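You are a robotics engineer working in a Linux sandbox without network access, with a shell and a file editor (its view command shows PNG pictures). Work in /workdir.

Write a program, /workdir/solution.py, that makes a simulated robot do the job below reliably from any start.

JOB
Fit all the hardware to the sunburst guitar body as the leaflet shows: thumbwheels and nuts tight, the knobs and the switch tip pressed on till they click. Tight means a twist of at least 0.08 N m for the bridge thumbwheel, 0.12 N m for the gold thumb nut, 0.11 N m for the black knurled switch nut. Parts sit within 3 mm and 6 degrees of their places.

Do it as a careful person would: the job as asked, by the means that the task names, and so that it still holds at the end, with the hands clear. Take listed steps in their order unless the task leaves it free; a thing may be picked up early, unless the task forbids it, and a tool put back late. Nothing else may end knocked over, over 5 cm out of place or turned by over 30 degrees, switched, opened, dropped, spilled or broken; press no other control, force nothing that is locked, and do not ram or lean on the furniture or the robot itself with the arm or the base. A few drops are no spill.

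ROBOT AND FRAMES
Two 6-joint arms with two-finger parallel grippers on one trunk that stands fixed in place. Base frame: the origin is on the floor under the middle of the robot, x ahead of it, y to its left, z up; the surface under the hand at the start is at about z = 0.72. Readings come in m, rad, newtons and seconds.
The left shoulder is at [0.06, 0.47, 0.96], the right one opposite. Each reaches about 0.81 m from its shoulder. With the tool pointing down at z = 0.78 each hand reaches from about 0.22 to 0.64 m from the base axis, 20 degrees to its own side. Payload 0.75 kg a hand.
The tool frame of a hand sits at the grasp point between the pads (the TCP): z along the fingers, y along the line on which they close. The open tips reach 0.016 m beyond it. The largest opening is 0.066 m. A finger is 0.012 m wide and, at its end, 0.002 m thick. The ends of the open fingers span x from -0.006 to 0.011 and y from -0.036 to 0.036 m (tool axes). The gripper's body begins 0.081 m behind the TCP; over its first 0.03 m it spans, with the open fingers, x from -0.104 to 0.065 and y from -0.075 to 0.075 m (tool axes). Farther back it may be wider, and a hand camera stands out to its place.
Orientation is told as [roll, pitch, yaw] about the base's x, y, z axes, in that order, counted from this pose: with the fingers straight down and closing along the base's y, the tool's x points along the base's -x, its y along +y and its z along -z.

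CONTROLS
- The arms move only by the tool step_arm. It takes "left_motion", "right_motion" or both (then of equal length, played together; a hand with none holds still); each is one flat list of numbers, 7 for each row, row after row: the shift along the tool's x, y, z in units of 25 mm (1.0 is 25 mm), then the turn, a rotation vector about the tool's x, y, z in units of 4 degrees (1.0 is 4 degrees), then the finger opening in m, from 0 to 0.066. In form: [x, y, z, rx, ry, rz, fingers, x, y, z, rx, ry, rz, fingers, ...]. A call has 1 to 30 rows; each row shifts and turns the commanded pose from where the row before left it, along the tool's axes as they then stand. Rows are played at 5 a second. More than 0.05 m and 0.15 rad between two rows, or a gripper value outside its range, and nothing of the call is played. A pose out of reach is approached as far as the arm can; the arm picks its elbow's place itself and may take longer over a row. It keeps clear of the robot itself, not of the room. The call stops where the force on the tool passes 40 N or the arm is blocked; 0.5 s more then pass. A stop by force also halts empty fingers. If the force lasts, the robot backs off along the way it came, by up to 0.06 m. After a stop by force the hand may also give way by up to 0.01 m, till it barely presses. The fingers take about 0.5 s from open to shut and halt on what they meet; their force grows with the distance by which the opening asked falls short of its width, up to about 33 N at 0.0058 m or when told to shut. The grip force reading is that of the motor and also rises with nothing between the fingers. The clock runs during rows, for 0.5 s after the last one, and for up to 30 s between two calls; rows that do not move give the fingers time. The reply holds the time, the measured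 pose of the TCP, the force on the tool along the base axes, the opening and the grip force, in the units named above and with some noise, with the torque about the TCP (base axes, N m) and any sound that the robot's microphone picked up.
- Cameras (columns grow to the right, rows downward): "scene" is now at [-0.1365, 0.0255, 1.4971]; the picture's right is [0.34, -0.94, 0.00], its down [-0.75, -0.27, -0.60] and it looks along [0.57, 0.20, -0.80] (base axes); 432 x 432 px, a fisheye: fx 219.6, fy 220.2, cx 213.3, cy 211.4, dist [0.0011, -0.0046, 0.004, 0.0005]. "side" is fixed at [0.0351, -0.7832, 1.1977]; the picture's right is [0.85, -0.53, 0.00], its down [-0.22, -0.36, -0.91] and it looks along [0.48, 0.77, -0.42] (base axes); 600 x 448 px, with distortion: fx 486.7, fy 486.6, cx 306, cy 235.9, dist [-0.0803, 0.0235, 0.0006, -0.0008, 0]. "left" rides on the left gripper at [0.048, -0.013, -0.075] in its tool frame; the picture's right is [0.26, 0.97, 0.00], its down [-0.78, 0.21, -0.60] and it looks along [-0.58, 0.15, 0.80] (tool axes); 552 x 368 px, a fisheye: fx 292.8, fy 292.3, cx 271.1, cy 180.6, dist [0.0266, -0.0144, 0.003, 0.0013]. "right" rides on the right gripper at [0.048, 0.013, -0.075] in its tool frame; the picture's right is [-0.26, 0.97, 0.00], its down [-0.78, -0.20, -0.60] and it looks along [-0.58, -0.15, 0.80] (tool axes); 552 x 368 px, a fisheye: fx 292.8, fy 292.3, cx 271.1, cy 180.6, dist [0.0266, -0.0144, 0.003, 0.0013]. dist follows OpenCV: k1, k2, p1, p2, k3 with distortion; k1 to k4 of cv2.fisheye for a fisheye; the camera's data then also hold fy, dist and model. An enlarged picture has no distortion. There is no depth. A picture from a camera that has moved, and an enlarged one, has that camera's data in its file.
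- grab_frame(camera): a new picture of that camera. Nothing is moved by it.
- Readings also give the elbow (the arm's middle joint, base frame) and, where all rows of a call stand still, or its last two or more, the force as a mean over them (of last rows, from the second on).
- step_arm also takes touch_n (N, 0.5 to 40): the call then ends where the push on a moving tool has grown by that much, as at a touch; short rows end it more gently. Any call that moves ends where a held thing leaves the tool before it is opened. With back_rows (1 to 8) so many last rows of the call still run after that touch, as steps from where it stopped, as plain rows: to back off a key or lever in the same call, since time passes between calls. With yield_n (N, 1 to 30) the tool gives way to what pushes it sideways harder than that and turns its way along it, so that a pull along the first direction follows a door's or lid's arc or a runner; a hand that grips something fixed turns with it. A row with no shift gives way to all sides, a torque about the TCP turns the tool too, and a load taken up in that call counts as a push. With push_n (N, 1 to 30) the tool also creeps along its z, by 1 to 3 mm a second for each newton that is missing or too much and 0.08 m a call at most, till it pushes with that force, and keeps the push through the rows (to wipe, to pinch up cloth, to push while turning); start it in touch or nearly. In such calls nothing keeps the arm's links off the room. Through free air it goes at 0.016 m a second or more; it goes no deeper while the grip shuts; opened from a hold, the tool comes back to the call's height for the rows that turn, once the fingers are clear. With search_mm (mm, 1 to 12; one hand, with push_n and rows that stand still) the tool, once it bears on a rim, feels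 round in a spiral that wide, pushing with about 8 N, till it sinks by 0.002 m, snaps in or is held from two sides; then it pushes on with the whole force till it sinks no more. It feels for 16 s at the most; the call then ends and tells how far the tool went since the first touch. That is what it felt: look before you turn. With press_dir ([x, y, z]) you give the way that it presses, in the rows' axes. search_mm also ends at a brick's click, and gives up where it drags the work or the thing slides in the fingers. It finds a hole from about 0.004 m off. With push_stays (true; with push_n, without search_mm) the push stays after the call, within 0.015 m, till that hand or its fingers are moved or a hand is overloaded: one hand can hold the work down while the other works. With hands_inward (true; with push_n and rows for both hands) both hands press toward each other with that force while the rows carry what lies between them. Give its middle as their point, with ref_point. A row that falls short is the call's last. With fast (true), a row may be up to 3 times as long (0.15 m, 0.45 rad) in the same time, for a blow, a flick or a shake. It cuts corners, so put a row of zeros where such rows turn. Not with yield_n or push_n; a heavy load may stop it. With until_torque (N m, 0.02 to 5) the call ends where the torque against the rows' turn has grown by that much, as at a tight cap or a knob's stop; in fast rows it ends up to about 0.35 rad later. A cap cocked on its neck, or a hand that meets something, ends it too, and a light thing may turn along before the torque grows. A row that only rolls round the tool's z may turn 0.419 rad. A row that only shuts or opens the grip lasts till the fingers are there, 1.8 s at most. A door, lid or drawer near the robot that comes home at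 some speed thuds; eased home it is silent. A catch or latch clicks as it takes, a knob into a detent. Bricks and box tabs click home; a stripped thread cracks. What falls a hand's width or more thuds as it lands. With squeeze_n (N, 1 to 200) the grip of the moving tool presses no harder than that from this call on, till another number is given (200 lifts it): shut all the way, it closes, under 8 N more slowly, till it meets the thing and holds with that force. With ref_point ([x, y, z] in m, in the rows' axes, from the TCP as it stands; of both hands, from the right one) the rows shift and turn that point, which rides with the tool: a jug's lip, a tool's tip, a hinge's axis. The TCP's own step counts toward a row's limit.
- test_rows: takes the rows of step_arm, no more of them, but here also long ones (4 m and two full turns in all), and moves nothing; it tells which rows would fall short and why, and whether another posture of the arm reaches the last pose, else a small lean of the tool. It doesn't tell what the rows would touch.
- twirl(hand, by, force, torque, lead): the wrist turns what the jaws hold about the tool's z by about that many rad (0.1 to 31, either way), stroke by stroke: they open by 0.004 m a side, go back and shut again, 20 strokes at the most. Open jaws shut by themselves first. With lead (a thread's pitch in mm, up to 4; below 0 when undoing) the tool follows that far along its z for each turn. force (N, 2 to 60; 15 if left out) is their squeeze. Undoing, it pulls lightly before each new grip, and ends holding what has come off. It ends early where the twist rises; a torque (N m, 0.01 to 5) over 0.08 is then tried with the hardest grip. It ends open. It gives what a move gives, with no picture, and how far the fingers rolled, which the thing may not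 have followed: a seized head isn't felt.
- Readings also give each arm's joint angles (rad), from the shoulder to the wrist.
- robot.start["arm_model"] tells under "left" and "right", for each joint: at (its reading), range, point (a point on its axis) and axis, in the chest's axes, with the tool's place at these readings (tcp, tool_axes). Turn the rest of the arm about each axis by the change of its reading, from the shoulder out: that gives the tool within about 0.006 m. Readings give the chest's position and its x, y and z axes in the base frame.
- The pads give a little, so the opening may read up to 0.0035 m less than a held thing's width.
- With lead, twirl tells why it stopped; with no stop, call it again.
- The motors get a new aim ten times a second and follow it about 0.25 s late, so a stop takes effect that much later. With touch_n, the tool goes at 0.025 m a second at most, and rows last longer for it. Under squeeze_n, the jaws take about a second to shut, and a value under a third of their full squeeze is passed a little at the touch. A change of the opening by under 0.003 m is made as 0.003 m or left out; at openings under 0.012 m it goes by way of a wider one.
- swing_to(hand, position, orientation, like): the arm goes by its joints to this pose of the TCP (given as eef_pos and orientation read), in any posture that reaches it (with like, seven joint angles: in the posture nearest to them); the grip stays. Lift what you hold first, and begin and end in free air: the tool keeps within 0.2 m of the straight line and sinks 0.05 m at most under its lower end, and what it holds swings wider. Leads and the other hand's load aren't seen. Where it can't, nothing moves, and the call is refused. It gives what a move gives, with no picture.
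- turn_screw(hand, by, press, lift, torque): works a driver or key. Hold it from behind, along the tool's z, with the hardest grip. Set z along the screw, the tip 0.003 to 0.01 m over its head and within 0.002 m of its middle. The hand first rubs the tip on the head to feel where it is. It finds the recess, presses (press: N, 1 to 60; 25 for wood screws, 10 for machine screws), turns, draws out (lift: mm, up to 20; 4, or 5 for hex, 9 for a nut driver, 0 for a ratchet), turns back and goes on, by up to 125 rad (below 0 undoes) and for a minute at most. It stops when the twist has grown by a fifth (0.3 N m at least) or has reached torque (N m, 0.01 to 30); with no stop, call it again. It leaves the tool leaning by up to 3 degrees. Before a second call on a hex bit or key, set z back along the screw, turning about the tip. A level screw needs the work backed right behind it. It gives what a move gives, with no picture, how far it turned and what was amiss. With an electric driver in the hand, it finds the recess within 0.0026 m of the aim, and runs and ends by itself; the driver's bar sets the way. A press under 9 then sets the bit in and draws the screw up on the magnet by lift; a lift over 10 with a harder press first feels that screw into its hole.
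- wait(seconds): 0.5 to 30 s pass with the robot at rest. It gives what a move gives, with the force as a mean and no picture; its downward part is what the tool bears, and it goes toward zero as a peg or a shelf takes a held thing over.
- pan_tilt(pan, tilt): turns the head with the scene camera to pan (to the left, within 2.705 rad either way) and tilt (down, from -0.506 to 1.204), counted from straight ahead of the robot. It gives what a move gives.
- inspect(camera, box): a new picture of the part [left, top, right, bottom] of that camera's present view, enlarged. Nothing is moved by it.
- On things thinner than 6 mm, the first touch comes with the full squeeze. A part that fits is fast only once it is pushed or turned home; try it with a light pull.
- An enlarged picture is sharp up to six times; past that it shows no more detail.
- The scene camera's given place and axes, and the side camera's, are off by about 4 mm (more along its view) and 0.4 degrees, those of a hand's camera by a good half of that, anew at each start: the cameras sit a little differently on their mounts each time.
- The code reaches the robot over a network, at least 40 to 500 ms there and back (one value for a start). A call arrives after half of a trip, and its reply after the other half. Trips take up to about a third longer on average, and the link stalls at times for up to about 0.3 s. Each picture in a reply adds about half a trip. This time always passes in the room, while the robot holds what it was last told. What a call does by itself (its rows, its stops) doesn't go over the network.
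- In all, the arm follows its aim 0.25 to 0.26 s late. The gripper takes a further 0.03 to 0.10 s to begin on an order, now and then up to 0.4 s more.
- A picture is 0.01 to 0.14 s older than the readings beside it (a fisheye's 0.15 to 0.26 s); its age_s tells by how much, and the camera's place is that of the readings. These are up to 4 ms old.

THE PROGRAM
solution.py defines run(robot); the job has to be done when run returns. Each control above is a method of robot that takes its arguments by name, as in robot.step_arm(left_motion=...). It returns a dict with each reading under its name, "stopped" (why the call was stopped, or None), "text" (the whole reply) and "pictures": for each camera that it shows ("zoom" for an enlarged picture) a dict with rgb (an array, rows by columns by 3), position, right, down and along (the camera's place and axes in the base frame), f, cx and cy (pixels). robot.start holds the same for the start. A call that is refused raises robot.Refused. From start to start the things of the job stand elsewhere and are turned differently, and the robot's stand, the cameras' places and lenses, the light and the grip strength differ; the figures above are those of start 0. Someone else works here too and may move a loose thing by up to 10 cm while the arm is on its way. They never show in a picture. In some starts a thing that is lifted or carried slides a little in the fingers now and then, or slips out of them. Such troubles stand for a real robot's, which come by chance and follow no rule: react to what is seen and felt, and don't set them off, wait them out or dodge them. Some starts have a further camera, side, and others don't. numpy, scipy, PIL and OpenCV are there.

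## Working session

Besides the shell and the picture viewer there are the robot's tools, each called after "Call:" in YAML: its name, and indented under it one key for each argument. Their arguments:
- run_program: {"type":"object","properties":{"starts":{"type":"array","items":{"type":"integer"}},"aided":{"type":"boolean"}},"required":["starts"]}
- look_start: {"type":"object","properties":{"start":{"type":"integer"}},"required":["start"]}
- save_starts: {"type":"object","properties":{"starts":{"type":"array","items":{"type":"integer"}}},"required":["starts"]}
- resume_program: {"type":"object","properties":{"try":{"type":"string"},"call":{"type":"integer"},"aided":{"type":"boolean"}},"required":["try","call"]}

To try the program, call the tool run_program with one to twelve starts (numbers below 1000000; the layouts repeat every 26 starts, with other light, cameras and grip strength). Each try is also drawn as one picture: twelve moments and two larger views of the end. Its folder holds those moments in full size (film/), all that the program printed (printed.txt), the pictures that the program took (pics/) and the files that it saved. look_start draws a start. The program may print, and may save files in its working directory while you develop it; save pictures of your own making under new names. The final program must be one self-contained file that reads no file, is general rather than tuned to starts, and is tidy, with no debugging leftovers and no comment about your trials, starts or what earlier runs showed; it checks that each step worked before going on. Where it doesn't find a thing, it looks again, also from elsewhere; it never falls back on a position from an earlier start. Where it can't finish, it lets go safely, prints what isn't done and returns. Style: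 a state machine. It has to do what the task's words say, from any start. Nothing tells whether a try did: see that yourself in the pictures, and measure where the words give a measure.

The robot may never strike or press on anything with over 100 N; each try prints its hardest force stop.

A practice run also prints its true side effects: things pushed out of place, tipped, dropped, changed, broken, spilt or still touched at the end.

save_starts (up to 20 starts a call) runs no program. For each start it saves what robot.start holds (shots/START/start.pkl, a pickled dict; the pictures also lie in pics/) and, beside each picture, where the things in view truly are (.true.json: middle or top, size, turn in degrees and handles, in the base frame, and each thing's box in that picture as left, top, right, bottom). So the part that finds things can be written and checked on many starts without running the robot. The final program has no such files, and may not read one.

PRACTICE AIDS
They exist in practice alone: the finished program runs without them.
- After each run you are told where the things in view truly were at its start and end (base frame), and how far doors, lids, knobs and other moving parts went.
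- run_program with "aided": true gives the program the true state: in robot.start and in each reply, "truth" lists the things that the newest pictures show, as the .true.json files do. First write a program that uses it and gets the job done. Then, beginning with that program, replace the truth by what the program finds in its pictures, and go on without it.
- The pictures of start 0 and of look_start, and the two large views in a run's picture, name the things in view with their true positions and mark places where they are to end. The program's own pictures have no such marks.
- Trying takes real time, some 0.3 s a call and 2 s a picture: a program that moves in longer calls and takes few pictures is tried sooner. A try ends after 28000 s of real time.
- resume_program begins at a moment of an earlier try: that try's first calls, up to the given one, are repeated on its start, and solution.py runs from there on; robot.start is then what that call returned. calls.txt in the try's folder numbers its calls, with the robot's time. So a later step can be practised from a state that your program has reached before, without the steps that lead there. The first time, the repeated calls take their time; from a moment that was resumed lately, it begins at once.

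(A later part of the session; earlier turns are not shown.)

```bash
cd /workdir; cat src/h_find.py src/i_survey.py
```

```text
# ---------------------------------------------------------------- finding parts

SURE = 0.56


def at_rest(T, sideways, turn):
    """The covariance, in its own axes, of a part that rests at T on something level."""
    level = np.kron(np.eye(2), T[:3, :3])
    return level.T @ spread(np.array([1, 1, 0.15]) * sideways, np.array([0.1, 0.1, 1]) * turn) @ level


class Tile:
    """A view to search for parts in, with its camera's place on the board and what hides things from it."""

    def __init__(self, world, view):
        self.world, self.view = world, view
        self.place = inv(world.board()) @ world.eye(view)
        self.screens = world.screens(view, parts=[part for part in world.parts if part.fitted])
        self.screens.add(world.body_solids, world.seen_from(view, "body"), -1.5 * MM)

    def eye(self):
        return self.world.board() @ self.place


class Plan:
    """A tile redrawn as if from straight above, with 1 mm to the pixel at one height."""

    def __init__(self, tile, height, size=340):
        self.tile, eye, view = tile, tile.eye(), tile.view
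        down, ray = pose(np.diag([1.0, -1.0, -1.0]), eye[:3, 3]), eye[:3, :3] @ view.rays(view.size / 2)
        self.centre = eye[:3, 3] + ray * (height - eye[2, 3]) / ray[2]
        middle = carry(inv(down), self.centre) / MM
        origin = size / 2 - middle[:2]
        grid = np.dstack([*(np.indices((size, size))[::-1] - origin[:, None, None]), np.full((size, size), middle[2])])
        uv = view.project(grid @ (inv(eye) @ down)[:3, :3].T)
        self.view = View({"rgb": sample(view.smooth, uv, cv2.BORDER_REPLICATE), "f": middle[2], "cx": origin[0],
                          "cy": origin[1], "right": down[:3, 0], "down": down[:3, 1], "along": down[:3, 2],
                          "position": eye[:3, 3]}, "plan")
        points = carry(down, grid.reshape(-1, 3) * MM)
        ground = np.float32(tile.world.support(points).reshape(size, size) - height)
        self.view.pixel_map("edges", 0)[cv2.morphologyEx(ground, cv2.MORPH_GRADIENT, np.ones((7, 7))) > 0] *= 0.25
        backdrop = cv2.medianBlur(np.uint8(np.clip(self.view.smooth, 0, 255)), 51)
        off = (self.view.pixel_map("features", 0) - features(np.float32(backdrop))) / np.float32((0.09, 0.17, 0.13))
        self.foreground = 0.6 - np.exp(-0.5 * dot(off, off))
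        on_table = (points[:, 0] > NEAR_EDGE) & (abs(carry(inv(tile.world.board()), points)[:, 0]) < TABLE_HALF)
        self.free = np.uint8(view.inside(uv, 10) & (abs(ground) < 0.016) & on_table.reshape(size, size))

    def occupy(self, kind, T):
        rim = cv2.convexHull(np.int32(self.view.project(carry(inv(self.view.read) @ T, kind.corners))))
        cv2.fillConvexPoly(self.free, rim, 0)

    def likeness(self, kind, T, level):
        """How well a part's edges and colours fit, for each shift of it from a pose at the centre."""
        view = self.view
        sight, T = Sight(view, kind.shape, None), inv(view.read) @ T
        _, uv, normal, length, _ = sight.edges(T)
        spots, area, colours = sight.patches(T)
        weights = np.c_[normal[:, 0] ** 2 - normal[:, 1] ** 2, 2 * normal.prod(1)] * (length / length.sum())[:, None]
        layers = [(view.pixel_map("edges", level)[..., i], uv, weights[:, i]) for i in (0, 1)]
        layers += [(view.pixel_map(c, level), view.project(spots[colours == c]), 0.6 * area[colours == c] / area.sum())
                   for c in set(colours)]
        if kind.round:
            layers.append((self.foreground, view.project(spots), 0.4 * area / area.sum()))
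        half, total = int((1.3 * kind.radius / MM + 8) / 2 ** level), 0.0
        for image, uv, weight in layers:
            kernel = np.zeros((2 * half + 1,) * 2, np.float32)
            cell = np.clip(np.round((uv - view.size / 2) / 2 ** level).astype(int) + half, 0, 2 * half)
            np.add.at(kernel, (cell[:, 1], cell[:, 0]), weight)
            total = total + cv2.filter2D(image, -1, kernel, borderType=cv2.BORDER_CONSTANT)
        return total

    def rough_poses(self, kind, leaning):
        """The poses at which a part with this lean fits best."""
        level = 0 if kind.round else 1
        turns = np.arange(0, 180, 6) if level else np.arange(0, 360, 15) if math.sin(leaning) > 0.5 else [0]
        poses = [resting(kind, self.centre, turn * DEG, leaning) for turn in turns]
        scores = np.array([self.likeness(kind, T, level) for T in poses])
        best = scores.max(0) * self.free[::2 ** level, ::2 ** level]
        for _ in range(3 + 4 * kind.round):
            row, column = np.unravel_index(best.argmax(), best.shape)
            if best[row, column] < 0.36:
                break
            T = poses[scores[:, row, column].argmax()]
            step = (np.array([column, row]) * 2 ** level - self.view.size / 2) * (1, -1)
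            yield shift(*(step * (self.view.read[2, 3] - T[2, 3] - kind.height) / self.view.focus)) @ T
            cv2.circle(best, (int(column), int(row)), int(kind.half[1] / MM * (0.5 if leaning else 1.5)) // 2 ** level, 0, -1)


def resting(kind, point, turn, leaning):
    """A part's pose with its middle over a point of a level surface."""
    T = pose(rot_z(turn) @ rot_y(leaning), point) @ shift(*-kind.middle)
    return shift(z=point[2] - carry(T, kind.skin)[:, 2].min()) @ T


def rest_guesses(world, kind, T, eye):
    """Ways for a part that is seen about at T to rest there, each with its covariance."""
    top = carry(T, kind.middle) + UP * (kind.height / 2 if lean(T) < 1 else 0)
    bottom = carry(T, kind.skin)[:, 2].min()
    slid = lambda height: shift(*((eye - top) * (height - bottom) / (eye[2] - top[2]))) @ T
    heights = world.support(np.vstack([carry(T, kind.corners), carry(T, kind.middle)]))
    poses = [slid(height) for height in np.unique(heights)]
    if kind.name == "washer":
        poses.append(slid(heights[-1] + PEG_HEIGHT * MM))
    if 1 < lean(T) < 2:
        poses += [turned_about(P, carry(P, kind.middle), UP * math.pi) for P in poses]
    guesses = [(P, at_rest(P, 1.5, 8 if kind.round else 4)) for P in poses]
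    if lean(T) < 1 and 4 * MM < np.ptp(heights) < 20 * MM:
        uphill = unit((heights[:-1] - heights[:-1].mean()) @ carry(T, kind.corners) * (1, 1, 0))
        high = slid(heights.max())
        for angle in (14, 30) if kind.round else (8, 20):
            tipped = turned_about(high, carry(high, kind.middle), np.cross(uphill, UP) * angle * DEG)
            guesses.append((world.settled(kind, tipped), spread(1.5, 6)))
    return guesses


def spill(sight, kind, x):
    """How much of what surrounds a part's outline has the part's own colour."""
    T = sight.place(x)
    rim = cv2.convexHull(np.float32(sight.view.project(carry(T, kind.skin))))[:, 0]
    path = outline(rim[::1 + len(rim) // 12].astype(float), 2.5 * MM * sight.view.focus[0] / T[2, 3], 6.0)
    path = path[sight.view.inside(path[:, :2])]
    if not len(path):
        return 0.0
    f = features(sample(sight.view.smooth, path[:, :2]))
    return np.average(np.maximum(colour_likeness(f, kind.colour) - colour_likeness(f, WOOD), 0), weights=path[:, 4])


def oddness(world, kind, T):
    """How unlikely it is that a part rests in a pose: sunk in, afloat, overhanging or off its foot."""
    points, middle = carry(T, kind.skin), carry(T, kind.middle)[None]
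    sunk = (world.support(points, -3) - points[:, 2]).max() > 3.5 * MM
    afloat = (points[:, 2] - world.support(points, 3)).min() > 3.5 * MM
    overhanging = lean(T) < 4 * DEG and T[2, 3] - world.support(middle, 4)[0] > 5 * MM
    return 0.15 * (sunk or (afloat or overhanging) and kind.name != "washer") + kind.unusual(lean(T))


class Find:
    """A part fitted to the tiles that show it, and how well it explains them."""

    def __init__(self, tiles, kind, T, cov):
        self.kind, self.pose, sights, shown = kind, T, [], []
        for tile in tiles:
            seen, at = inv(tile.eye()) @ T, 6 + 2 * len(sights)
            if tile.view.inside(tile.view.project(seen[:3, 3]), -20):
                sight = Sight(tile.view, kind.shape, lambda x, seen=seen, at=at: shift(*x[at:at + 2]) @ seen @ nudge(x[:6]),
                              tile.screens, 0.15 * MM)
                share = sight.edges(seen)[3].sum() / Sight(tile.view, kind.shape, None).edges(seen, -300)[3].sum()
                if share > 0.55:
                    sights.append(sight)
                    shown.append(share ** 2)
        self.views, self.quality, self.merit, self.examined = sum(shown), 0.0, -1.0, False
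        if sights:
            prior = np.eye(6 + 2 * len(sights)) * (0.8 * MM) ** 2
            prior[:6, :6] = kind.visible(cov)
            x, _ = refine(sights, np.zeros(len(prior)), prior, None, (7, 4))
            fits = [sight.quality(x) - 0.6 * spill(sight, kind, x) for sight in sights]
            self.pose = T @ nudge(x[:6])
            self.quality = (np.dot(fits, shown) + 0.4 * 0.35) / (self.views + 0.4) - oddness(tiles[0].world, kind, self.pose)
            self.merit = (self.quality - 0.35) * kind.radius ** 0.4
            self.fits, self.sights, self.x = fits, sights, x  #D

    def overlaps(self, solids):
        inner = self.kind.middle + 0.6 * (np.vstack([self.kind.corners, self.kind.middle]) - self.kind.middle)
        return solids.distance(carry(self.pose, inner)).min() < 0


def best_set(finds, wanted):
    """The finds that explain the most without overlapping, and without more of a kind than are wanted."""
    finds = sorted(finds, key=lambda find: -find.merit)
    hulls = [Solids().add([find.kind.hull], find.pose) for find in finds]
    clash = np.array([[find.overlaps(hull) for hull in hulls] for find in finds]).reshape(len(finds), len(finds))
    clash |= clash.T

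    def greedy(chosen):
        for i, find in enumerate(finds):
            if sum(finds[j].kind is find.kind for j in chosen) < wanted[find.kind] and not clash[i, chosen].any():
                chosen.append(i)
        return chosen

    best = greedy([])
    for i, find in enumerate(finds):
        if i not in best and wanted[find.kind] > 0:
            other = greedy([i] + [j for j in best if not clash[i, j] and finds[j].kind is not find.kind])
            best = max(best, other, key=lambda chosen: sum(finds[j].merit for j in chosen))
    return [finds[i] for i in best]


def finds_of(kind, tiles, plans, thorough):
    """Fits a kind of part wherever a plan suggests it; if thorough, in every lean and after a finer search."""
    world, leans = tiles[0].world, sorted(kind.leans, key=kind.unusual)
    for leaning, plan in [(leaning, plan) for leaning in (leans if thorough else leans[:1]) for plan in plans]:
        tile = plan.tile
        for T in plan.rough_poses(kind, leaning) if plan.free.mean() > 0.04 else ():
            if thorough and kind.round:
                seen = inv(tile.eye()) @ T
                sight = Sight(tile.view, kind.shape, lambda x: seen @ nudge(x), tile.screens)
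                T = T @ nudge(search(sight, np.zeros(6), kind.visible(at_rest(T, 4 if leaning else 2.5, 10)), 0.6, 90))
            guesses = rest_guesses(world, kind, T, tile.eye()[:3, 3])
            if max(Find([tile], kind, *guess).quality for guess in guesses[:4]) > 0.33:
                find = max((Find(tiles, kind, *guess) for guess in guesses), key=lambda find: find.quality)
                for other in plans if find.quality > (0.76 if kind.radius < 0.02 else 0.58) and find.views > 1.3 else ():
                    other.occupy(kind, find.pose)
                yield find


def take_stock(world, tiles, kinds, thorough=False):
    """Searches tiles for some kinds of parts, and brings the world's loose parts up to date."""
    plans = [Plan(tile, frame[2, 3]) for tile in tiles for frame in (world.board(), world.body())]
    finds = []
    for part in world.loose():
        T = part.find.pose = world.pose_of(part)
        again = Find(tiles, part.kind, T, at_rest(T, 1.5, 3))
        finds.append(again if again.views > 0.8 else part.find)
    for kind, T in [(part.kind, world.pose_of(part)) for part in world.parts if part.fitted] + [
            (find.kind, find.pose) for find in finds if find.kind not in kinds and find.quality > SURE]:
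        for plan in plans:
            plan.occupy(kind, T)
    for kind in kinds:
        finds += finds_of(kind, tiles, plans, thorough)
    world.parts, world.tracked = [part for part in world.parts if part.fitted], None
    taken = Solids().add(world.fittings.solids, world.body(), 2 * MM)
    for part in world.parts:
        taken.add([part.kind.hull], world.pose_of(part))
    wanted = {kind: COUNTS[kind.name] - sum(part.kind is kind for part in world.parts) for kind in KINDS.values()}
    for find in best_set([find for find in finds if find.quality > 0.44 and not find.overlaps(taken)], wanted):
        parent = "body" if find.pose[2, 3] > world.body()[2, 3] - 0.02 else "board"
        world.parts.append(Part(find.kind, parent, inv(world.frame(parent)) @ find.pose, find))
    world.finds = finds  #D


def doubtful(world):
    """The kinds of which too few parts have been found for sure."""
    sure = [part.kind for part in world.parts if part.fitted or part.find.quality > SURE]
    return [kind for kind in KINDS.values() if sure.count(kind) < COUNTS[kind.name]]


# ---------------------------------------------------------------- looking

def zoom_box(world, camera, eye, points, least=92, margin=1.15):
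    """A square of a camera's picture that holds the points."""
    wide = world.wide[camera]
    uv = wide.project(carry(inv(eye), np.array(points)))
    low, high = uv.min(0), uv.max(0)
    side = int(np.clip(margin * (high - low).max(), least, wide.size.min()))
    corner = np.clip((low + high - side) / 2, 0, wide.size - side).astype(int)
    return [int(v) for v in (*corner, *(corner + side))]


def ball(centre, radius):
    return centre + radius * np.vstack([np.eye(3), -np.eye(3)])


class Head:
    def __init__(self, robot, world):
        self.robot, self.world = robot, world
        self.read = world.wide["scene"].read

    def turn_to(self, point):
        away = point - self.read[:3, 3]
        pan, tilt = math.atan2(away[1], away[0]), math.atan2(-away[2], math.hypot(*away[:2]))
        self.robot.pan_tilt(pan=float(pan), tilt=float(min(tilt, 1.2)))
        self.world.loosen("head", [0.3 * MM] * 3 + [0.15 * DEG] * 3)
        return self.picture()

    def picture(self, points=None):
        if points is None:
            reply = self.robot.grab_frame(camera="scene")
        else:
            reply = self.robot.inspect(camera="scene", box=zoom_box(self.world, "scene", self.read, points, 72, 1.0))
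        view = self.world.view(next(iter(reply["pictures"].values())), "scene")
        self.read = view.read
        keep_picture(view, self.world)  #D
        return view


def viewpoint(arm, point, distance, turn=0.0, tilt=0.0):
    """A pose in reach whose camera sees a point ahead of the fingers."""
    T = hand_pose(point, arm.bearing(point) + turn, tilt)
    T[:3, 3] -= T[:3, :3] @ (arm.world.mount[arm.side][:3, 3] + distance * unit(np.array([-0.3, 0, 1])))
    while arm.chain.stretch(T) > 0.57:
        T[:2, 3] += 0.01 * unit(arm.chain.shoulder[:2] - T[:2, 3])
    return T


def park_pose(arm):
    return hand_pose((0.33, math.copysign(0.62, arm.chain.shoulder[1]), 1.03), 0.0)


def calibrate(arm):
    """Learns an arm's joint offsets and its camera's mount from the fingers and the body."""
    world, own = arm.world, math.copysign(1, arm.chain.shoulder[1])
    seen, views = 0, []
    for place, distance, turn, tilt in (((0, 0.07), 0.34, 0, 0), ((-0.02, 0.05), 0.27, 70, -10),
                                        ((0, 0.0), 0.24, -20, 28), ((-0.03, 0.1), 0.27, -80, -10),
                                        ((-0.05, 0.07), 0.25, 140, -20)):
        point = carry(world.body(), np.array([place[0], own * place[1], 0]))
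        arm.play(arm.sweep(viewpoint(arm, point, distance, own * turn * DEG, tilt * DEG)), rest=1)
        seen += world.take_in(arm.picture())
        if not views:
            views.append(arm.picture([156, 50, 396, 290]))
            sights = [world.finger_sight(views[0])]
            world.update(sights)
            show(sights, world.x, "fingers")  #D
    trace(arm.side, "offsets", world.offsets(arm.side) / DEG, "mount", world.lens(arm.side)[:3, 3] / MM, world.x[world.at[arm.side, "mount"]] * 1e3, "board", world.x[world.at["board"]] * 1e3, "body", world.x[world.at["body"]] * 1e3)  #D
    return seen >= 3
```

```bash
cd /workdir; sed -n 1,297p src/d_models.py
```

```text
# ---------------------------------------------------------------- models (mm)

WOOD, FELT, LACQUER, DARK, CREAM, GOLD, STEEL, AMBER, WHITE, COPPER = range(10)
COLOURS = {WOOD: ((0.33, 0.78, 0.05), (0.2, 0.3, 0.5)), FELT: ((0.05, 0.05, -0.2), (0.2, 0.3, 0.5)),
           LACQUER: ((1.25, 0.8, -0.1), (0.45, 0.7, 0.5)), DARK: ((0.15, 0.3, -0.23), (0.15, 0.27, 0.17)),
           CREAM: ((0.11, 0.47, 0.18), (0.11, 0.17, 0.11)), GOLD: ((0.55, 1.55, -0.1), (0.25, 0.42, 0.25)),
           STEEL: ((0.16, 0.36, 0.0), (0.15, 0.28, 0.3)), AMBER: ((0.66, 1.45, -0.03), (0.17, 0.33, 0.15)),
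           WHITE: ((0.06, 0.21, 0.21), (0.11, 0.17, 0.11)), COPPER: ((0.62, 0.77, -0.19), (0.17, 0.22, 0.14))}
WOOD_RGB = np.array([198.0, 145.0, 87.0])


def colour_likeness(f, colour):
    mean, width = COLOURS[colour]
    off = (f - np.float32(mean)) / np.float32(width)
    return np.exp(-0.5 * dot(off, off)) - 0.3


BOARD_HALF, MAT_HALF, BOARD_THICK, MAT_THICK = (175, 450), (165, 235), 9, 2
NEAR_EDGE, TABLE_HALF, LEAFLET_FOOT = 0.2, 0.225, 0.205
BODY_TOP, BODY_OFFSET, PEG_HEIGHT = 44.7, (0, 6), 8
BODY_OUTLINE = np.array([
    (-59.7, 222.6), (-77.0, 218.1), (-94.1, 212.6), (-110.1, 204.3), (-125.2, 194.2), (-138.5, 181.7),
    (-149.7, 167.3), (-157.8, 150.9), (-163.1, 133.5), (-165.0, 115.5), (-163.9, 97.1), (-160.3, 78.9),
    (-154.0, 61.4), (-146.8, 44.1), (-138.2, 27.6), (-129.6, 11.7), (-120.6, -4.6), (-110.0, -19.4),
    (-105.7, -37.5), (-111.1, -55.5), (-117.4, -72.9), (-120.2, -91.4), (-126.9, -108.5), (-135.3, -125.5),
    (-134.5, -144.5), (-130.6, -163.3), (-119.0, -178.4), (-103.1, -189.3), (-81.6, -186.4), (-69.4, -169.2),
    (-61.8, -151.3), (-55.2, -136.4), (-43.7, -128.7), (-28.5, -141.0), (-9.4, -146.0), (9.0, -145.3),
    (27.0, -145.8), (45.1, -143.0), (59.7, -150.3), (69.7, -166.8), (75.2, -184.5), (79.4, -201.9),
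    (83.9, -219.5), (90.0, -235.3), (110.5, -245.8), (127.5, -230.2), (135.6, -211.6), (139.6, -192.9),
    (140.9, -174.1), (140.0, -155.3), (137.1, -136.9), (132.0, -119.1), (125.4, -101.8), (119.0, -84.7),
    (113.4, -67.1), (110.6, -49.2), (112.7, -32.0), (117.9, -15.5), (125.4, 0.5), (133.9, 16.6),
    (142.5, 33.0), (150.5, 50.0), (157.5, 67.6), (162.6, 86.0), (165.6, 104.9), (166.1, 124.1),
    (163.8, 143.0), (156.8, 161.9), (140.4, 170.0), (124.7, 165.6), (106.0, 161.7), (86.3, 164.8),
    (69.9, 174.6), (55.9, 186.8), (42.6, 199.2), (28.2, 211.1), (11.9, 219.9), (-5.7, 224.1),
    (-23.8, 225.7), (-41.9, 224.7)])
CAVITIES = ((0, 46.1, 35.5, 19.45), (0, 0, 33.3, 8.1), (0, -46.1, 35.5, 19.45), (0, -106.4, 25, 30))
CAVITY_DEPTH = 14
JACK_HOLE = (-88.7, 186.3)
POSTS = ((-37.1, 102.0), (37.1, 102.0))
STUDS = ((-41.1, 149.2), (41.1, 149.2))
POTS = ((-88.1, 48.0), (-92.3, 118.8), (-133.5, 75.3), (-131.7, 145.9))
SWITCH = (86.2, -90.9)
ROUND = box_core(0, 0)


def hull_core(points):
    hull = cv2.approxPolyDP(cv2.convexHull(np.float32(points)), 3.0, True)[:, 0].astype(float)
    return hull if cv2.contourArea(np.float32(hull), True) > 0 else hull[::-1]


def depth_in_body(points):
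    return np.array([cv2.pointPolygonTest(np.float32(BODY_OUTLINE), (float(x), float(y)), True) for x, y in points])


def board_shape():
    """The work board with its mat; the origin is the middle of the board's top."""
    shape = Shape(step=6.0)
    shape.mark(box_core(*BOARD_HALF), 0, 0, contrast=(0, 0.3, 1))
    shape.mark(box_core(*MAT_HALF), 0, MAT_THICK, contrast=(0, -0.3, -1))
    shape.edges[:, 14:] *= -1
    shape.solid(box_core(*BOARD_HALF), 0, -BOARD_THICK, 0)
    grid = np.mgrid[-160:161:32, -430:431:22].reshape(2, -1).T.astype(float)
    for colour, where in ((WOOD, abs(grid[:, 1]) > MAT_HALF[1] + 8), (FELT, abs(grid[:, 1]) < MAT_HALF[1] - 8)):
        shape.paint(np.c_[grid[where], np.full(where.sum(), 2)], UP, 32 * 22, colour)
    return shape


def body_shape():
    """The bare guitar body; the origin is the middle of the narrow cavity, on the top."""
    shape = Shape(step=2.5)
    ring = BODY_OUTLINE
    for _ in range(2):
        middle = (9 * (ring + np.roll(ring, -1, 0)) - np.roll(ring, 1, 0) - np.roll(ring, -2, 0)) / 16
        ring = np.stack([ring, middle], 1).reshape(-1, 2)
    along = np.roll(ring, -1, 0) - np.roll(ring, 1, 0)
    shape.rim(np.c_[ring, unit(along)[:, ::-1] * (1, -1), np.linalg.norm(along, axis=1) / 2], 0, 1, 6.0,
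              contrast=(-0.3, 0, 1))
    for x, y, half_x, half_y in CAVITIES:
        shape.mark(box_core(half_x, half_y, (x, y)), 0, 0, contrast=(1, 0.3, 0))
    shape.circle(7.25, 0, JACK_HOLE, contrast=(0.5, 0.3, 1))
    grid = np.mgrid[-160:161:20, -240:221:20].reshape(2, -1).T.astype(float)
    grid = grid[(depth_in_body(grid) > 22) & ((abs(grid[:, 0]) > 40) | (grid[:, 1] > 70))]
    shape.paint(np.c_[grid, np.zeros(len(grid))], UP, 400, LACQUER)
    return shape


def body_solids():
    shape = Shape()
    for spans in (((0, 17), (72, 80)), ((56, 73), (16, 17)), ((16, 38), (54, 57)), ((37, 55),)):
        shape.solid(hull_core(np.vstack([BODY_OUTLINE[a:b] for a, b in spans])), 0, MAT_THICK - BODY_TOP, -0.5)
    return shape.solids


@functools.lru_cache(maxsize=None)
def body_relief(margin):
    """Heights of the body on a grid of 1 mm with the origin at (300, 300), grown sideways by a margin."""
    relief = np.full((600, 600), -2 * BODY_TOP, np.float32)
    cv2.fillPoly(relief, [np.int32(BODY_OUTLINE + 300.5)], 0)
    for x, y, half_x, half_y in CAVITIES:
        cv2.fillPoly(relief, [np.int32(box_core(half_x, half_y, (x, y)) + 300.5)], -CAVITY_DEPTH)
    return cv2.dilate(relief, np.ones((2 * margin + 1,) * 2, np.uint8)) * MM


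def fittings_shape():
    """What stands on the bare body: posts, studs, pot shafts and the switch."""
    shape = Shape(step=1.0)
    for at in POSTS:
        shape.cylinder(4.5, 0, 1.8, at=at)
        shape.cylinder(2.5, 1.8, 8.1, at=at, foot=False)
        shape.cylinder(2.0, 8.1, 21.1, at=at, chamfer=0.8, foot=False)
    for at in STUDS:
        shape.cylinder(6.95, 0, 2.7, at=at)
        shape.cylinder(3.0, 2.7, 22.1, at=at, chamfer=1.0, foot=False)
    for at in POTS:
        shape.prism(polygon_core(6.6, 6, at), 0, 0, 1.4)
        shape.cylinder(3.0, 1.4, 13.2, at=at, chamfer=0.7, foot=False)
    shape.cylinder(5.5, 0, 9.1, at=SWITCH, chamfer=1.0)
    shape.cylinder(2.0, 9.1, 23.1, at=SWITCH, chamfer=0.8, foot=False)
    return shape


def ring_nut_shape(radius, height, bore, side, top):
    shape = Shape(0.8)
    shape.cylinder(radius, 0, height, side, top, hole=(ROUND, bore), mirror=side is None)
    shape.circle(bore, height)
    return shape


def cap_nut_shape():
    shape = Shape(0.8)
    shape.cylinder(7.87, 0, 9, GOLD)
    shape.cylinder(7.4, 9, 10.2, GOLD, GOLD, foot=False)
    shape.circle(3.3, 0, facing=-1)
    return shape


def tip_shape():
    shape = Shape(0.7)
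    shape.cylinder(5, 0, 17, CREAM, CREAM, rounding=4.7)
    return shape


def knob_shape(colour):
    shape = Shape(1.0)
    shape.cylinder(11.9, 0, 15.2, colour, colour, rounding=2.9, hole=(ROUND, 6))
    shape.circle(6, 15.3)
    shape.paint_level(ROUND, 6, 15.3, GOLD)
    shape.paint_level(ROUND, 11.9, 0, colour, facing=-1)
    return shape


def jack_shape():
    shape = Shape(1.0)
    shape.cylinder(7, 0, 18, STEEL)
    shape.cylinder(11, 18, 20, None, STEEL)
    shape.cylinder(7.5, 20, 28, STEEL, STEEL, foot=False)
    shape.circle(3.1, 28.2)
    return shape


def bridge_shape():
    shape = Shape(1.4)
    shape.block(45, 7, 5.2, 0.9, 10.2, None, STEEL, chamfer=0.8, mirror=True)
    for end in (-1, 1):
        shape.circle(2.4, 10.2, (end * 37, 0))
    for i in range(6):
        shape.block(3.8, 2.35, 0.5, 10.2, 14, GOLD, GOLD, ((i - 2.5) * 10.4, 0), rounding=0.5, foot=False)
    return shape


def tailpiece_shape():
    shape = Shape(1.6)
    shape.block(52, 9.5, 7.2, 2, 12, GOLD, GOLD, chamfer=2)
    for end in (-1, 1):
        shape.circle(3.4, 12, (end * 41, 0))
    return shape


def ring_shape():
    shape = Shape(1.6)
    shape.block(44.3, 23.4, 0.6, 0, 8.3, CREAM, CREAM, rounding=0.5, hole=(box_core(35.9, 19.8), 0))
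    shape.mark(box_core(34.4, 18.3), 1.5, 8.3)
    shape.solids = []
    for side in (-1, 1):
        shape.solid(box_core(44.3, 1.8, (0, side * 21.6)), 0, 0, 8.3)
        shape.solid(box_core(4.2, 23.4, (side * 40.1, 0)), 0, 0, 8.3)
        for end in (-1, 1):
            shape.circle(1.7, 8.6, (end * 40.1, side * 18))
    return shape


def twin_shape(colour):
    shape = Shape(1.8)
    shape.block(34.7, 18.3, 0.6, 0, 12.3, rounding=0.8, mirror=True)
    for side in (-1, 1):
        shape.block(35, 9.5, 9.2, 12.3, 26.7, colour, colour, (0, side * 9.5), chamfer=0.6)
        for i in range(6):
            shape.circle(2.3, 27, ((i - 2.5) * 10, side * 9.5))
    return shape


def coil_shape():
    shape = Shape(1.5)
    shape.block(33, 7.8, 0.4, 0, 1.5, rounding=0.3)
    shape.block(32, 7.6, 7.3, 1.5, 24.2, COPPER)
    shape.block(33, 7.8, 0.4, 24.2, 26, None, DARK, rounding=0.3)
    for i in range(6):
        shape.circle(2.25, 26.4, ((i - 2.5) * 10, 0))
    return shape


def cover_shape():
    shape = Shape(1.5)
    shape.block(35.8, 10.65, 3.3, 0, 13.7, WHITE, WHITE, rounding=0.4)
    return shape


# Sections of a finger: z, then its extent in x, and in y from the tip's inner face.
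FINGER = ((16.0, -1.8, 8.2, -0.07, 1.6), (-24.0, -16.0, 16.0, 3.9, 19.7), (-42.0, -23.0, 30.0, 5.7, 27.0))


@functools.lru_cache(maxsize=80)
def fingers_shape(gap):
    """Both fingers in the tool's axes, their tips a gap apart."""
    shape = Shape(step=1.0)
    for side in (1, -1):
        tip, root, base = ((np.array([(low, inner, z), (high, inner, z), (high, outer, z), (low, outer, z)])
                            + (0, gap / 2, 0)) * (1, side, 1) for z, low, high, inner, outer in FINGER)
        for near, far in ((tip, root), (root, base), (base, base - (0, 0, 39))):
            normals = unit(np.cross(np.roll(near, -1, 0) - near, near - far)) * side
            shape.solids.append(np.vstack([np.c_[normals, dot(normals, near)], (0, 0, 1, near[0, 2]),
                                           (0, 0, -1, -far[0, 2])]) * (1, 1, 1, MM))
            for i in range(4 if near is tip else 0):
                shape.line(tip[i], root[i], normals[i - 1], normals[i], contrast=(0, 0, 1))
                shape.line(tip[i], tip[(i + 1) % 4], normals[i], UP, contrast=(0, 0, 1))
    return shape


class Kind:
    """A kind of part: its size, where the fingers take it, and the leans (degrees) in which it can lie."""

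    def __init__(self, name, shape, half_x, half_y, height, grip_low, grip_width=None, leans=()):
        self.name, self.shape, self.leans = name, shape, np.array((0, *leans)) * DEG
        self.round, self.slender = half_x == half_y, height > 3 * half_x
        self.half, self.height = np.array([half_x, half_y]) * MM, height * MM
        self.grip_low, self.grip_width = grip_low * MM, (grip_width or 2 * half_y) * MM
        self.middle = np.array([0, 0, self.height / 2])
        self.radius = math.hypot(half_x, height / 2) * MM
        bounds = Shape()
        bounds.solid(*((ROUND, half_x + 0.1) if self.round else (box_core(half_x, half_y), 0)), 0, height)
        self.hull = bounds.solids[0]
        rim = polygon_core(half_x, 12) if self.round else box_core(half_x, half_y)
        self.corners = np.vstack([np.c_[rim, np.full(len(rim), z)] for z in (0, height)]) * MM
        edges = shape.edges[::2]
        a, b, rounded = edges[:, 6:9], edges[:, 9:12], edges[:, 12:13]
        skin = [edges[:, :3] + rounded * out for out in (a, b, unit(a + b))]
        self.skin = np.unique(np.vstack([*skin, np.zeros(3)]).round(4), axis=0)
        self.colour = np.bincount(shape.patches[:, 7].astype(int), shape.patches[:, 6]).argmax()

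    def visible(self, cov):
        """A covariance of the part's pose without the spin, if that does not show."""
        keep = np.r_[np.ones(5), not self.round]
        return cov * np.outer(keep, keep)

    def unusual(self, leaning):
        """A handicap for a lean: the slenderer a part, the likelier it lies on its side."""
        odds = 0.12 * math.log(1.3 * self.half[0] * 2 / self.height)
        return max(0.0, odds if leaning > 0.8 else 0.05 if leaning > 0.2 else -3 * odds)


KINDS = {kind.name: kind for kind in (
    Kind("pickup ring", ring_shape(), 44.3, 23.4, 8.3, 1.8),
    Kind("cream pickup", twin_shape(CREAM), 35, 19, 26.7, 19.5),
    Kind("black pickup", twin_shape(DARK), 35, 19, 26.7, 19.5),
    Kind("tailpiece", tailpiece_shape(), 52, 9.5, 12, 2.5),
    Kind("coil cover", cover_shape(), 35.8, 10.65, 13.7, 4),
    Kind("copper coil", coil_shape(), 33, 7.8, 26, 18),
    Kind("bridge", bridge_shape(), 45, 7, 14, 2),
    Kind("washer", ring_nut_shape(17, 1.6, 5.9, CREAM, CREAM), 17, 17, 1.6, 0.3),
    Kind("black knob", knob_shape(DARK), 11.9, 11.9, 15.2, 3, leans=(90, 180)),
    Kind("amber knob", knob_shape(AMBER), 11.9, 11.9, 15.2, 3, leans=(90, 180)),
    Kind("jack", jack_shape(), 11, 11, 28, 21.2, 15, leans=(77.5, 180)),
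    Kind("thumb nut", cap_nut_shape(), 7.9, 7.9, 12, 2, leans=(90, 180)),
    Kind("switch nut", ring_nut_shape(8.15, 6, 5.8, DARK, DARK), 8.15, 8.15, 6, 1.3, leans=(90,)),
    Kind("thumbwheel", ring_nut_shape(9.05, 6.1, 2.8, None, STEEL), 9.05, 9.05, 6.1, 1.3, leans=(90,)),
    Kind("switch tip", tip_shape(), 5, 5, 17, 3, leans=(90,)))}
COUNTS = {name: 1 + (name in ("pickup ring", "black knob", "amber knob", "thumb nut", "thumbwheel")) for name in KINDS}


class Part:
    """A piece of hardware. Its pose is kept in the frame of what bears it: board, body or a hand."""

    def __init__(self, kind, parent, local, find):
        self.kind, self.parent, self.local, self.find = kind, parent, local, find
        self.fitted, self.quality = False, 0.0
```

```bash
cd /workdir; cat src/f_world.py; cat /tmp/t1.py; cat /tmp/t4.py; cat dev/st.py
```

```text
# ---------------------------------------------------------------- what is known of the world

class World:
    """One Gaussian estimate of the arms' and cameras' errors, the board, the body and the part in hand."""

    PLAY = 2.2e-3

    def __init__(self, start):
        chest = np.array(start["chest position"])
        self.chain = {side: Chain(start["arm_model"][side], chest) for side in SIDES}
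        self.wide = {camera: View(start["pictures"][camera], camera) for camera in (*SIDES, "scene")}
        self.mount = {side: inv(tool_reading(start, side)) @ self.wide[side].read for side in SIDES}
        mount = [2.5 * MM] * 3 + [0.3 * DEG] * 3
        blocks = {"head": [4 * MM] * 3 + [0.5 * DEG] * 3, "board": [0.08, 0.08, 3 * MM, 1.0 * DEG],
                  "body": [0.08, 0.08, 1.0 * DEG], "part": [0.0] * 6}
        for side in SIDES:
            blocks.update({(side, "offset"): np.array([1.5, 1.5, 1.5, 2.5, 2.5, 2.5]) * DEG,
                           (side, "play"): [self.PLAY] * 6, (side, "mount"): mount})
        ends = np.cumsum([len(b) for b in blocks.values()])
        self.at = {name: slice(end - len(b), end) for (name, b), end in zip(blocks.items(), ends)}
        self.x, self.cov = np.zeros(ends[-1]), np.diag(np.concatenate(list(blocks.values())) ** 2)
        self.x[self.at["board"]] = 0.5, 0.02, 0.729, 0
        self.x[self.at["body"]] = 0.5 + BODY_OFFSET[0] * MM, 0.02 + BODY_OFFSET[1] * MM, 0
        for i in (0, 1):
            a, b = self.at["board"].start + i, self.at["body"].start + i
            self.cov[a, b] = self.cov[b, a] = 0.08 ** 2 - 0.5 * (4 * MM) ** 2
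        self.board_shape, self.body_shape, self.fittings = board_shape(), body_shape(), fittings_shape()
        self.body_solids, self.hardware = body_solids(), Shape()
        self.parts, self.tracked, self.joints, self.snags = [], None, {}, []

    def board(self, x=None):
        *place, turn = (self.x if x is None else x)[self.at["board"]]
        return pose(rot_z(turn), place)

    def body(self, x=None):
        x = self.x if x is None else x
        *place, turn = x[self.at["body"]]
        return pose(rot_z(turn), (*place, x[self.at["board"]][2] + BODY_TOP * MM))

    def support(self, points, margin=0):
        """The height of table, board, mat or body under points, each grown sideways by a margin (mm)."""
        board, body = self.board(), self.body()
        flat = abs(carry(inv(board), points)[:, :2]) / MM - margin
        level = np.select([(flat < MAT_HALF).all(1), (flat < BOARD_HALF).all(1)], [MAT_THICK, 0], -BOARD_THICK)
        cell = np.clip(carry(inv(body), points)[:, :2] / MM + 300.5, 0, 599).astype(int)
        return np.maximum(board[2, 3] + level * MM, body[2, 3] + body_relief(max(margin, 0))[cell[:, 1], cell[:, 0]])

    def settled(self, kind, T):
        """A part's pose, raised or lowered until it touches what lies under it."""
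        points = carry(T, kind.skin)
        return shift(z=(self.support(points) - points[:, 2]).max()) @ T

    def offsets(self, side, x=None):
        x = self.x if x is None else x
        return x[self.at[side, "offset"]] + x[self.at[side, "play"]]

    def tool(self, side, joints, x=None):
        """The true pose of a hand for the joint angles that it reads."""
        return self.chain[side].forward(joints + self.offsets(side, x))

    def lens(self, side, x=None):
        """The true pose of a hand's camera in its tool frame."""
        return self.mount[side] @ nudge((self.x if x is None else x)[self.at[side, "mount"]])

    def eye(self, view, x=None):
        if view.camera == "scene":
            return view.read @ nudge((self.x if x is None else x)[self.at["head"]])
        return self.tool(view.camera, view.joints, x) @ self.lens(view.camera, x)

    def view(self, picture, camera, gap=0.0):
        view = View(picture, camera)
        if camera != "scene":
            view.joints, view.gap = self.chain[camera].inverse(view.read @ inv(self.mount[camera])), gap
        return view

    def loosen(self, name, deviations):
        block = self.at[name]
        self.cov[block, block] += np.diag(np.square(deviations))

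    def moved(self, side, change):
        """Joints that have moved have lost part of their former play."""
        keep = np.ones(len(self.x))
        block = self.at[side, "play"]
        keep[block] = np.exp(-np.abs(change).sum() / 0.6) * np.where(abs(change) > 1e-3, 0.97, 1)
        self.x *= keep
        self.cov *= np.outer(keep, keep)
        self.loosen((side, "play"), self.PLAY * np.sqrt(1 - keep[block] ** 2))

    def frame(self, name, x=None):
        if name in SIDES:
            return self.tool(name, self.joints[name], x)
        return self.board(x) if name == "board" else self.body(x)

    def pose_of(self, part):
        return self.frame(part.parent) @ part.local

    def loose(self, kind=None):
        return [part for part in self.parts if not part.fitted and kind in (None, part.kind)]

    def track(self, part, cov, parent=None):
        """Makes a part the one that is estimated, with a covariance in its own axes."""
        if parent:
            part.parent, part.local = parent, inv(self.frame(parent)) @ self.pose_of(part)
        block, self.tracked = self.at["part"], part
        self.cov[block], self.cov[:, block] = 0, 0
        self.cov[block, block] = part.kind.visible(cov)

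    def count_as_fitted(self, part, local):
        """From now on the part serves as a landmark on the body."""
        part.fitted, part.local, self.tracked = True, local, None
        self.hardware.include(part.kind.shape, local)

    def seen_from(self, view, name, x=None):
        """A frame's pose in the camera of a view."""
        if name == view.camera:
            return inv(self.lens(name, x))
        return inv(self.eye(view, x)) @ self.frame(name, x)

    def screens(self, view, but=None, margin=1.2 * MM, parts=None):
        """What may hide things in a view: the fingers and the parts."""
        screens = Solids()
        if view.camera != "scene":
            screens.add(fingers_shape(round(view.gap / MM)).solids, inv(self.lens(view.camera)), margin)
        axis = view.rays(view.size / 2)
        field = math.acos((view.rays(np.array([(0, 0), (1, 0), (0, 1), (1, 1)]) * view.size) @ axis).min())
        frames = {name: self.seen_from(view, name) for name in {part.parent for part in self.parts}}
        for part in self.parts if parts is None else parts:
            T = frames[part.parent] @ part.local
            middle = carry(T, part.kind.middle)
            near = math.acos(unit(middle) @ axis) < field + 1.3 * part.kind.radius / np.linalg.norm(middle)
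            if part is not but and near:
                screens.add([part.kind.hull], T, margin if but is None else 0.3 * margin)
        return screens

    def fixed_sights(self, view):
        """The body, what stands on it and the board as far as the view shows them, the most telling first."""
        screens, body = self.screens(view), self.seen_from(view, "body")
        on_body = lambda x: self.seen_from(view, "body", x)
        standing = Solids().add(self.fittings.solids, body, 1 * MM)
        bulk = Solids().add(self.body_solids, body, 6 * MM)
        sights = [Sight(view, self.body_shape, on_body, screens.joined(standing), 0.3 * MM),
                  Sight(view, self.board_shape, lambda x: self.seen_from(view, "board", x),
                        screens.joined(bulk), 0.6 * MM)]
        if view.focus[0] > 2500 * inv(body)[2, 3]:
            sights.append(Sight(view, self.fittings, on_body, screens, 0.1 * MM))
        if self.hardware.solids:
            screens = self.screens(view, parts=self.loose()).add(self.fittings.solids + self.body_solids, body, 0.3 * MM)
            sights.append(Sight(view, self.hardware, on_body, screens, 0.3 * MM))
        lengths = np.array([sight.edges(sight.place(self.x))[3].sum() for sight in sights])
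        return [sights[i] for i in np.argsort(-lengths * (1, 1, 2, 2)[:len(sights)]) if lengths[i] > 60]

    def part_sight(self, view):
        part = self.tracked
        screens = self.screens(view, but=part)
        if part.parent != "board":
            body = self.seen_from(view, "body")
            screens.add(self.fittings.solids + self.body_solids, body, 0.3 * MM)
        place = lambda x: self.seen_from(view, part.parent, x) @ part.local @ nudge(x[self.at["part"]])
        return Sight(view, part.kind.shape, place, screens)

    def doubt(self, sight, cov):
        """By how many pixels a sight's edges may lie off where they are expected."""
        points = sight.edges(sight.place(self.x))[0]
        if len(points) < 4:
            return 0.0
        D = sight.motion(self.x, np.flatnonzero(np.diag(cov)))
        cov, worst = D @ cov @ D.T, 0.0
        for point in points[::1 + len(points) // 5]:
            across = np.cross(np.eye(3), unit(point))
            rows = across @ np.hstack([np.eye(3), np.cross(np.eye(3), point).T])
            worst = max(worst, math.sqrt(np.trace(rows @ cov @ rows.T)) / np.linalg.norm(point))
        return worst * sight.view.focus[0]

    def fit(self, sights, cov):
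        """The state that lays the sights' edges on their pictures; the first one leads the search."""
        doubt = self.doubt(sights[0], cov)
        start = search(sights[0], self.x, cov, 0.6) if doubt > 5 else None
        x, cov = refine(sights, self.x, cov, start, (12, 7, 4) if doubt > 5 else (8, 4))
        note_update(self, sights, doubt, x)  #D
        return x, cov

    def accept(self, x, cov):
        if self.tracked:
            self.tracked.local = self.tracked.local @ nudge(x[self.at["part"]])
        x[self.at["part"]] = 0
        self.x, self.cov = x, cov

    def update(self, sights):
        """Takes in those sights that are borne out; tells whether any is."""
        while sights:
            estimate = self.fit(sights, self.cov)
            good = [sight for sight in sights if sight.match >= 0.33]
            if len(good) == len(sights):
                self.accept(*estimate)
                return True
            sights = good or sights[1:]
        return False

    def follow(self, sight, jumps):
        """Takes in a sight of the tracked part, allowing for ever larger jumps until it fits well."""
        best, block = (0.0, None), self.at["part"]
        for rank, jump in enumerate(jumps):
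            cov = self.cov.copy()
            cov[block, block] += self.tracked.kind.visible(jump)
            estimate = self.fit([sight], cov)
            if sight.match - 0.05 * rank > best[0]:
                best = sight.match - 0.05 * rank, estimate
            if best[0] > 0.6:
                break
        sight.match = best[0]
        self.tracked.quality = sight.quality(best[1][0]) if best[1] else 0.0
        if best[0] > 0.36:
            self.accept(*best[1])
        return best[0] > 0.36

    def find_body(self, sight):
        """Looks for the body farther and farther from where it was; tells whether it is found."""
        block = self.at["body"]
        starts = [(0, 0, 3), (0, 0, 12)] + [(x, y, 22) for x in (0, -55, 55) for y in (0, -55, 55)]
        for x, y, doubt in starts:
            mean, cov = self.x.copy(), self.cov.copy()
            mean[block] += x * MM, y * MM, 0
            cov[block, block] += np.diag([doubt * MM, doubt * MM, 0.4 * doubt * DEG]) ** 2
            estimate = refine([sight], mean, cov, search(sight, mean, cov), (12, 7, 4))
            if sight.match > 0.5 and sight.length > 400:
                trace("BODY moved", (estimate[0] - self.x)[block] * 1e3, sight.match)  #D
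                self.accept(*estimate)
                return True
        trace("BODY not found")  #D
        return False

    def take_in(self, view, jumps=()):
        """Updates from what is fixed in a view, then, given jumps, from the tracked part.

        Tells whether that part is seen or, without jumps, whether the body is not missing.
        """
        self.balance_colours(view)
        sights = self.fixed_sights(view)
        self.update(sights)
        missed = [s for s in sights if s.shape is self.body_shape and view.fisheye and s.length > 600 and s.match < 0.4]
        borne_out = any(s.match > 0.5 and s.length > 150 for s in sights if s.shape in (self.fittings, self.hardware))
        seen = not missed or borne_out or self.find_body(missed[0])
        if jumps:
            sights.append(self.part_sight(view))
            seen = self.follow(sights[-1], jumps)
        show(sights, self.x, self.tracked.kind.name if self.tracked else "")  #D
        return seen

    def balance_colours(self, view):
        """Undoes a picture's own white balance: by the board's wood, or else by the camera's last wide picture."""
        uv = (np.indices((16, 16)).reshape(2, -1).T + 0.5) / 16 * view.size
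        rays, board = view.rays(uv), self.seen_from(view, "board")
        points = rays * (board[:3, 3] @ board[:3, 2] / np.minimum(rays @ board[:3, 2], -1e-3))[:, None]
        x, y = abs(carry(inv(board), points)[:, :2].T) / MM
        screens = self.screens(view).add(self.body_solids, self.seen_from(view, "body"), 5 * MM)
        wood = (x < BOARD_HALF[0] - 5) & (MAT_HALF[1] + 5 < y) & (y < BOARD_HALF[1] - 5) & ~screens.hide(points)
        wide = self.wide[view.camera]
        if wood.sum() > (8 if view.fisheye else 30):
            view.tint(WOOD_RGB / np.maximum(np.median(sample(view.rgb, uv[wood]), 0), 10))
        elif not view.fisheye:
            view.tint((sample(wide.smooth, wide.project(rays)).mean(0) + 1) / (sample(view.rgb, uv).mean(0) + 1))
        if view.fisheye:
            self.wide[view.camera] = view

    def finger_sight(self, view):
        return Sight(view, fingers_shape(view.gap / MM), lambda x: inv(self.lens(view.camera, x)), None, 0.15 * MM)
exec(open('/workdir/dev/st.py').read())
np.set_printoptions(precision=3)
for run,n,name in (('028_start17',599,'washer'),('028_start25',207,'thumb nut'),('028_start15',126,'tailpiece')):
    for k in range(n,n+400):
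        w,arms=state(run,k); L=w.loose(KINDS[name])
        if L and L[-1].parent not in SIDES: break
    p=L[-1]; print(run,k,w.pose_of(p)[:3,3],w.pose_of(p)[:3,2],why(w,arms,p), w.board()[:3,3])
    st=Stop(w,p,p.parent,p.local); print([min(h.cost for h in st.holds(a,grasps_of(p.kind),True)) for a in arms])
exec(open('/workdir/dev/st.py').read())
np.set_printoptions(precision=2)
def alltiles(run):
    return tags(run)['tile']
def mk(run,ns):
    tiles=[]
    for n in ns:
        v,w0=load_view(run,n); v2,w=load_view(run,n+1); 
        # world after the view was taken in is not stored: redo it
        w0.wide[v.camera]=load_view(run,n-1)[0]; w0.tracked=None; w0.take_in(v); tiles.append(Tile(w0,v))
    return tiles,w0
if __name__=='__main__':
  _log[0]=open('/dev/null','w'); os.chdir('/tmp')
  for run,name,T in (('028_start23','black knob',None),):
    w,arms=state(run,31); part=[p for p in w.loose(KINDS[name]) if lean(p.local)>1][0]; ims=[]
    for n,pt in alltiles(run):
        v,w=load_view(run,n); P=w.board()@part.local; c=carry(inv(w.eye(v)),carry(P,part.kind.middle))
        if c[2]>0 and v.inside(v.project(c),10):
            tiles,w=mk(run,[n]); P=w.board()@part.local; f=Find(tiles,part.kind,P,at_rest(P,1.5,3))
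            if f.views:
                s=f.sights[0]; print(n,'views %.2f q %.2f match %.2f fit %.2f spill %.2f odd %.2f'%(f.views,f.quality,s.match,s.quality(f.x),spill(s,part.kind,f.x),oddness(w,part.kind,f.pose)),apart(P,f.pose)*1e3)
                im,M=crop(tiles[0].view,w,carry(P,part.kind.middle),.03,250); im=np.ascontiguousarray(im)
                for u in s.edges(s.place(f.x))[1]: cv2.circle(im,tuple(int(c) for c in M@np.r_[u,1]),1,(0,255,0),-1)
                cv2.putText(im,str(n),(3,14),0,.5,(255,255,0),1); ims.append(im)
    sheet(ims[:18],cols=6)
exec(open('/workdir/dev/lib.py').read())
class FakeRobot:
    start=START
def state(run,n):
    v,w=load_view(run,n); j=dict(w.joints); x=w.x.copy(); cov=w.cov.copy()
    arms=[Arm(FakeRobot,w,s) for s in SIDES]; w.x,w.cov=x,cov
    for a in arms: a.joints=w.joints[a.side]=j[a.side]
    return w,arms
def why(w,arms,part):
    stop=Stop(w,part,part.parent,part.local); poses,slopes,skews=spins(part.kind,stop.pose(),True); G=grasps_of(part.kind)
    import collections; C=collections.Counter()
    for arm in arms:
        costs=posture_costs(arm,poses@np.array([g.tool for g in G])[:,None])
        for g,row in zip(G,costs):
            for i in np.flatnonzero(row<np.inf):
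                T=poses[i]@g.tool; gap=g.width+7*MM
                f=carry(T,finger_points(round(gap/MM))); pts=np.vstack([f,carry(T,HAND_CORNERS)]); x,_,z=carry(inv(w.board()),pts).T
                C[arm.side,'sunk' if (pts[:,2]-w.support(pts,-2)).min()<-1.5*MM else '', 'leaf' if (x-.4*z).max()>LEAFLET_FOOT else '','robot' if T[0,3]<.42 and meets_robot(arm,T) else '']+=1
    return C
def first_with(run,n,name):
    for k in range(n,n+12):
        w,arms=state(run,k)
        if w.loose(KINDS[name]): return w,arms,w.loose(KINDS[name])[-1]
```

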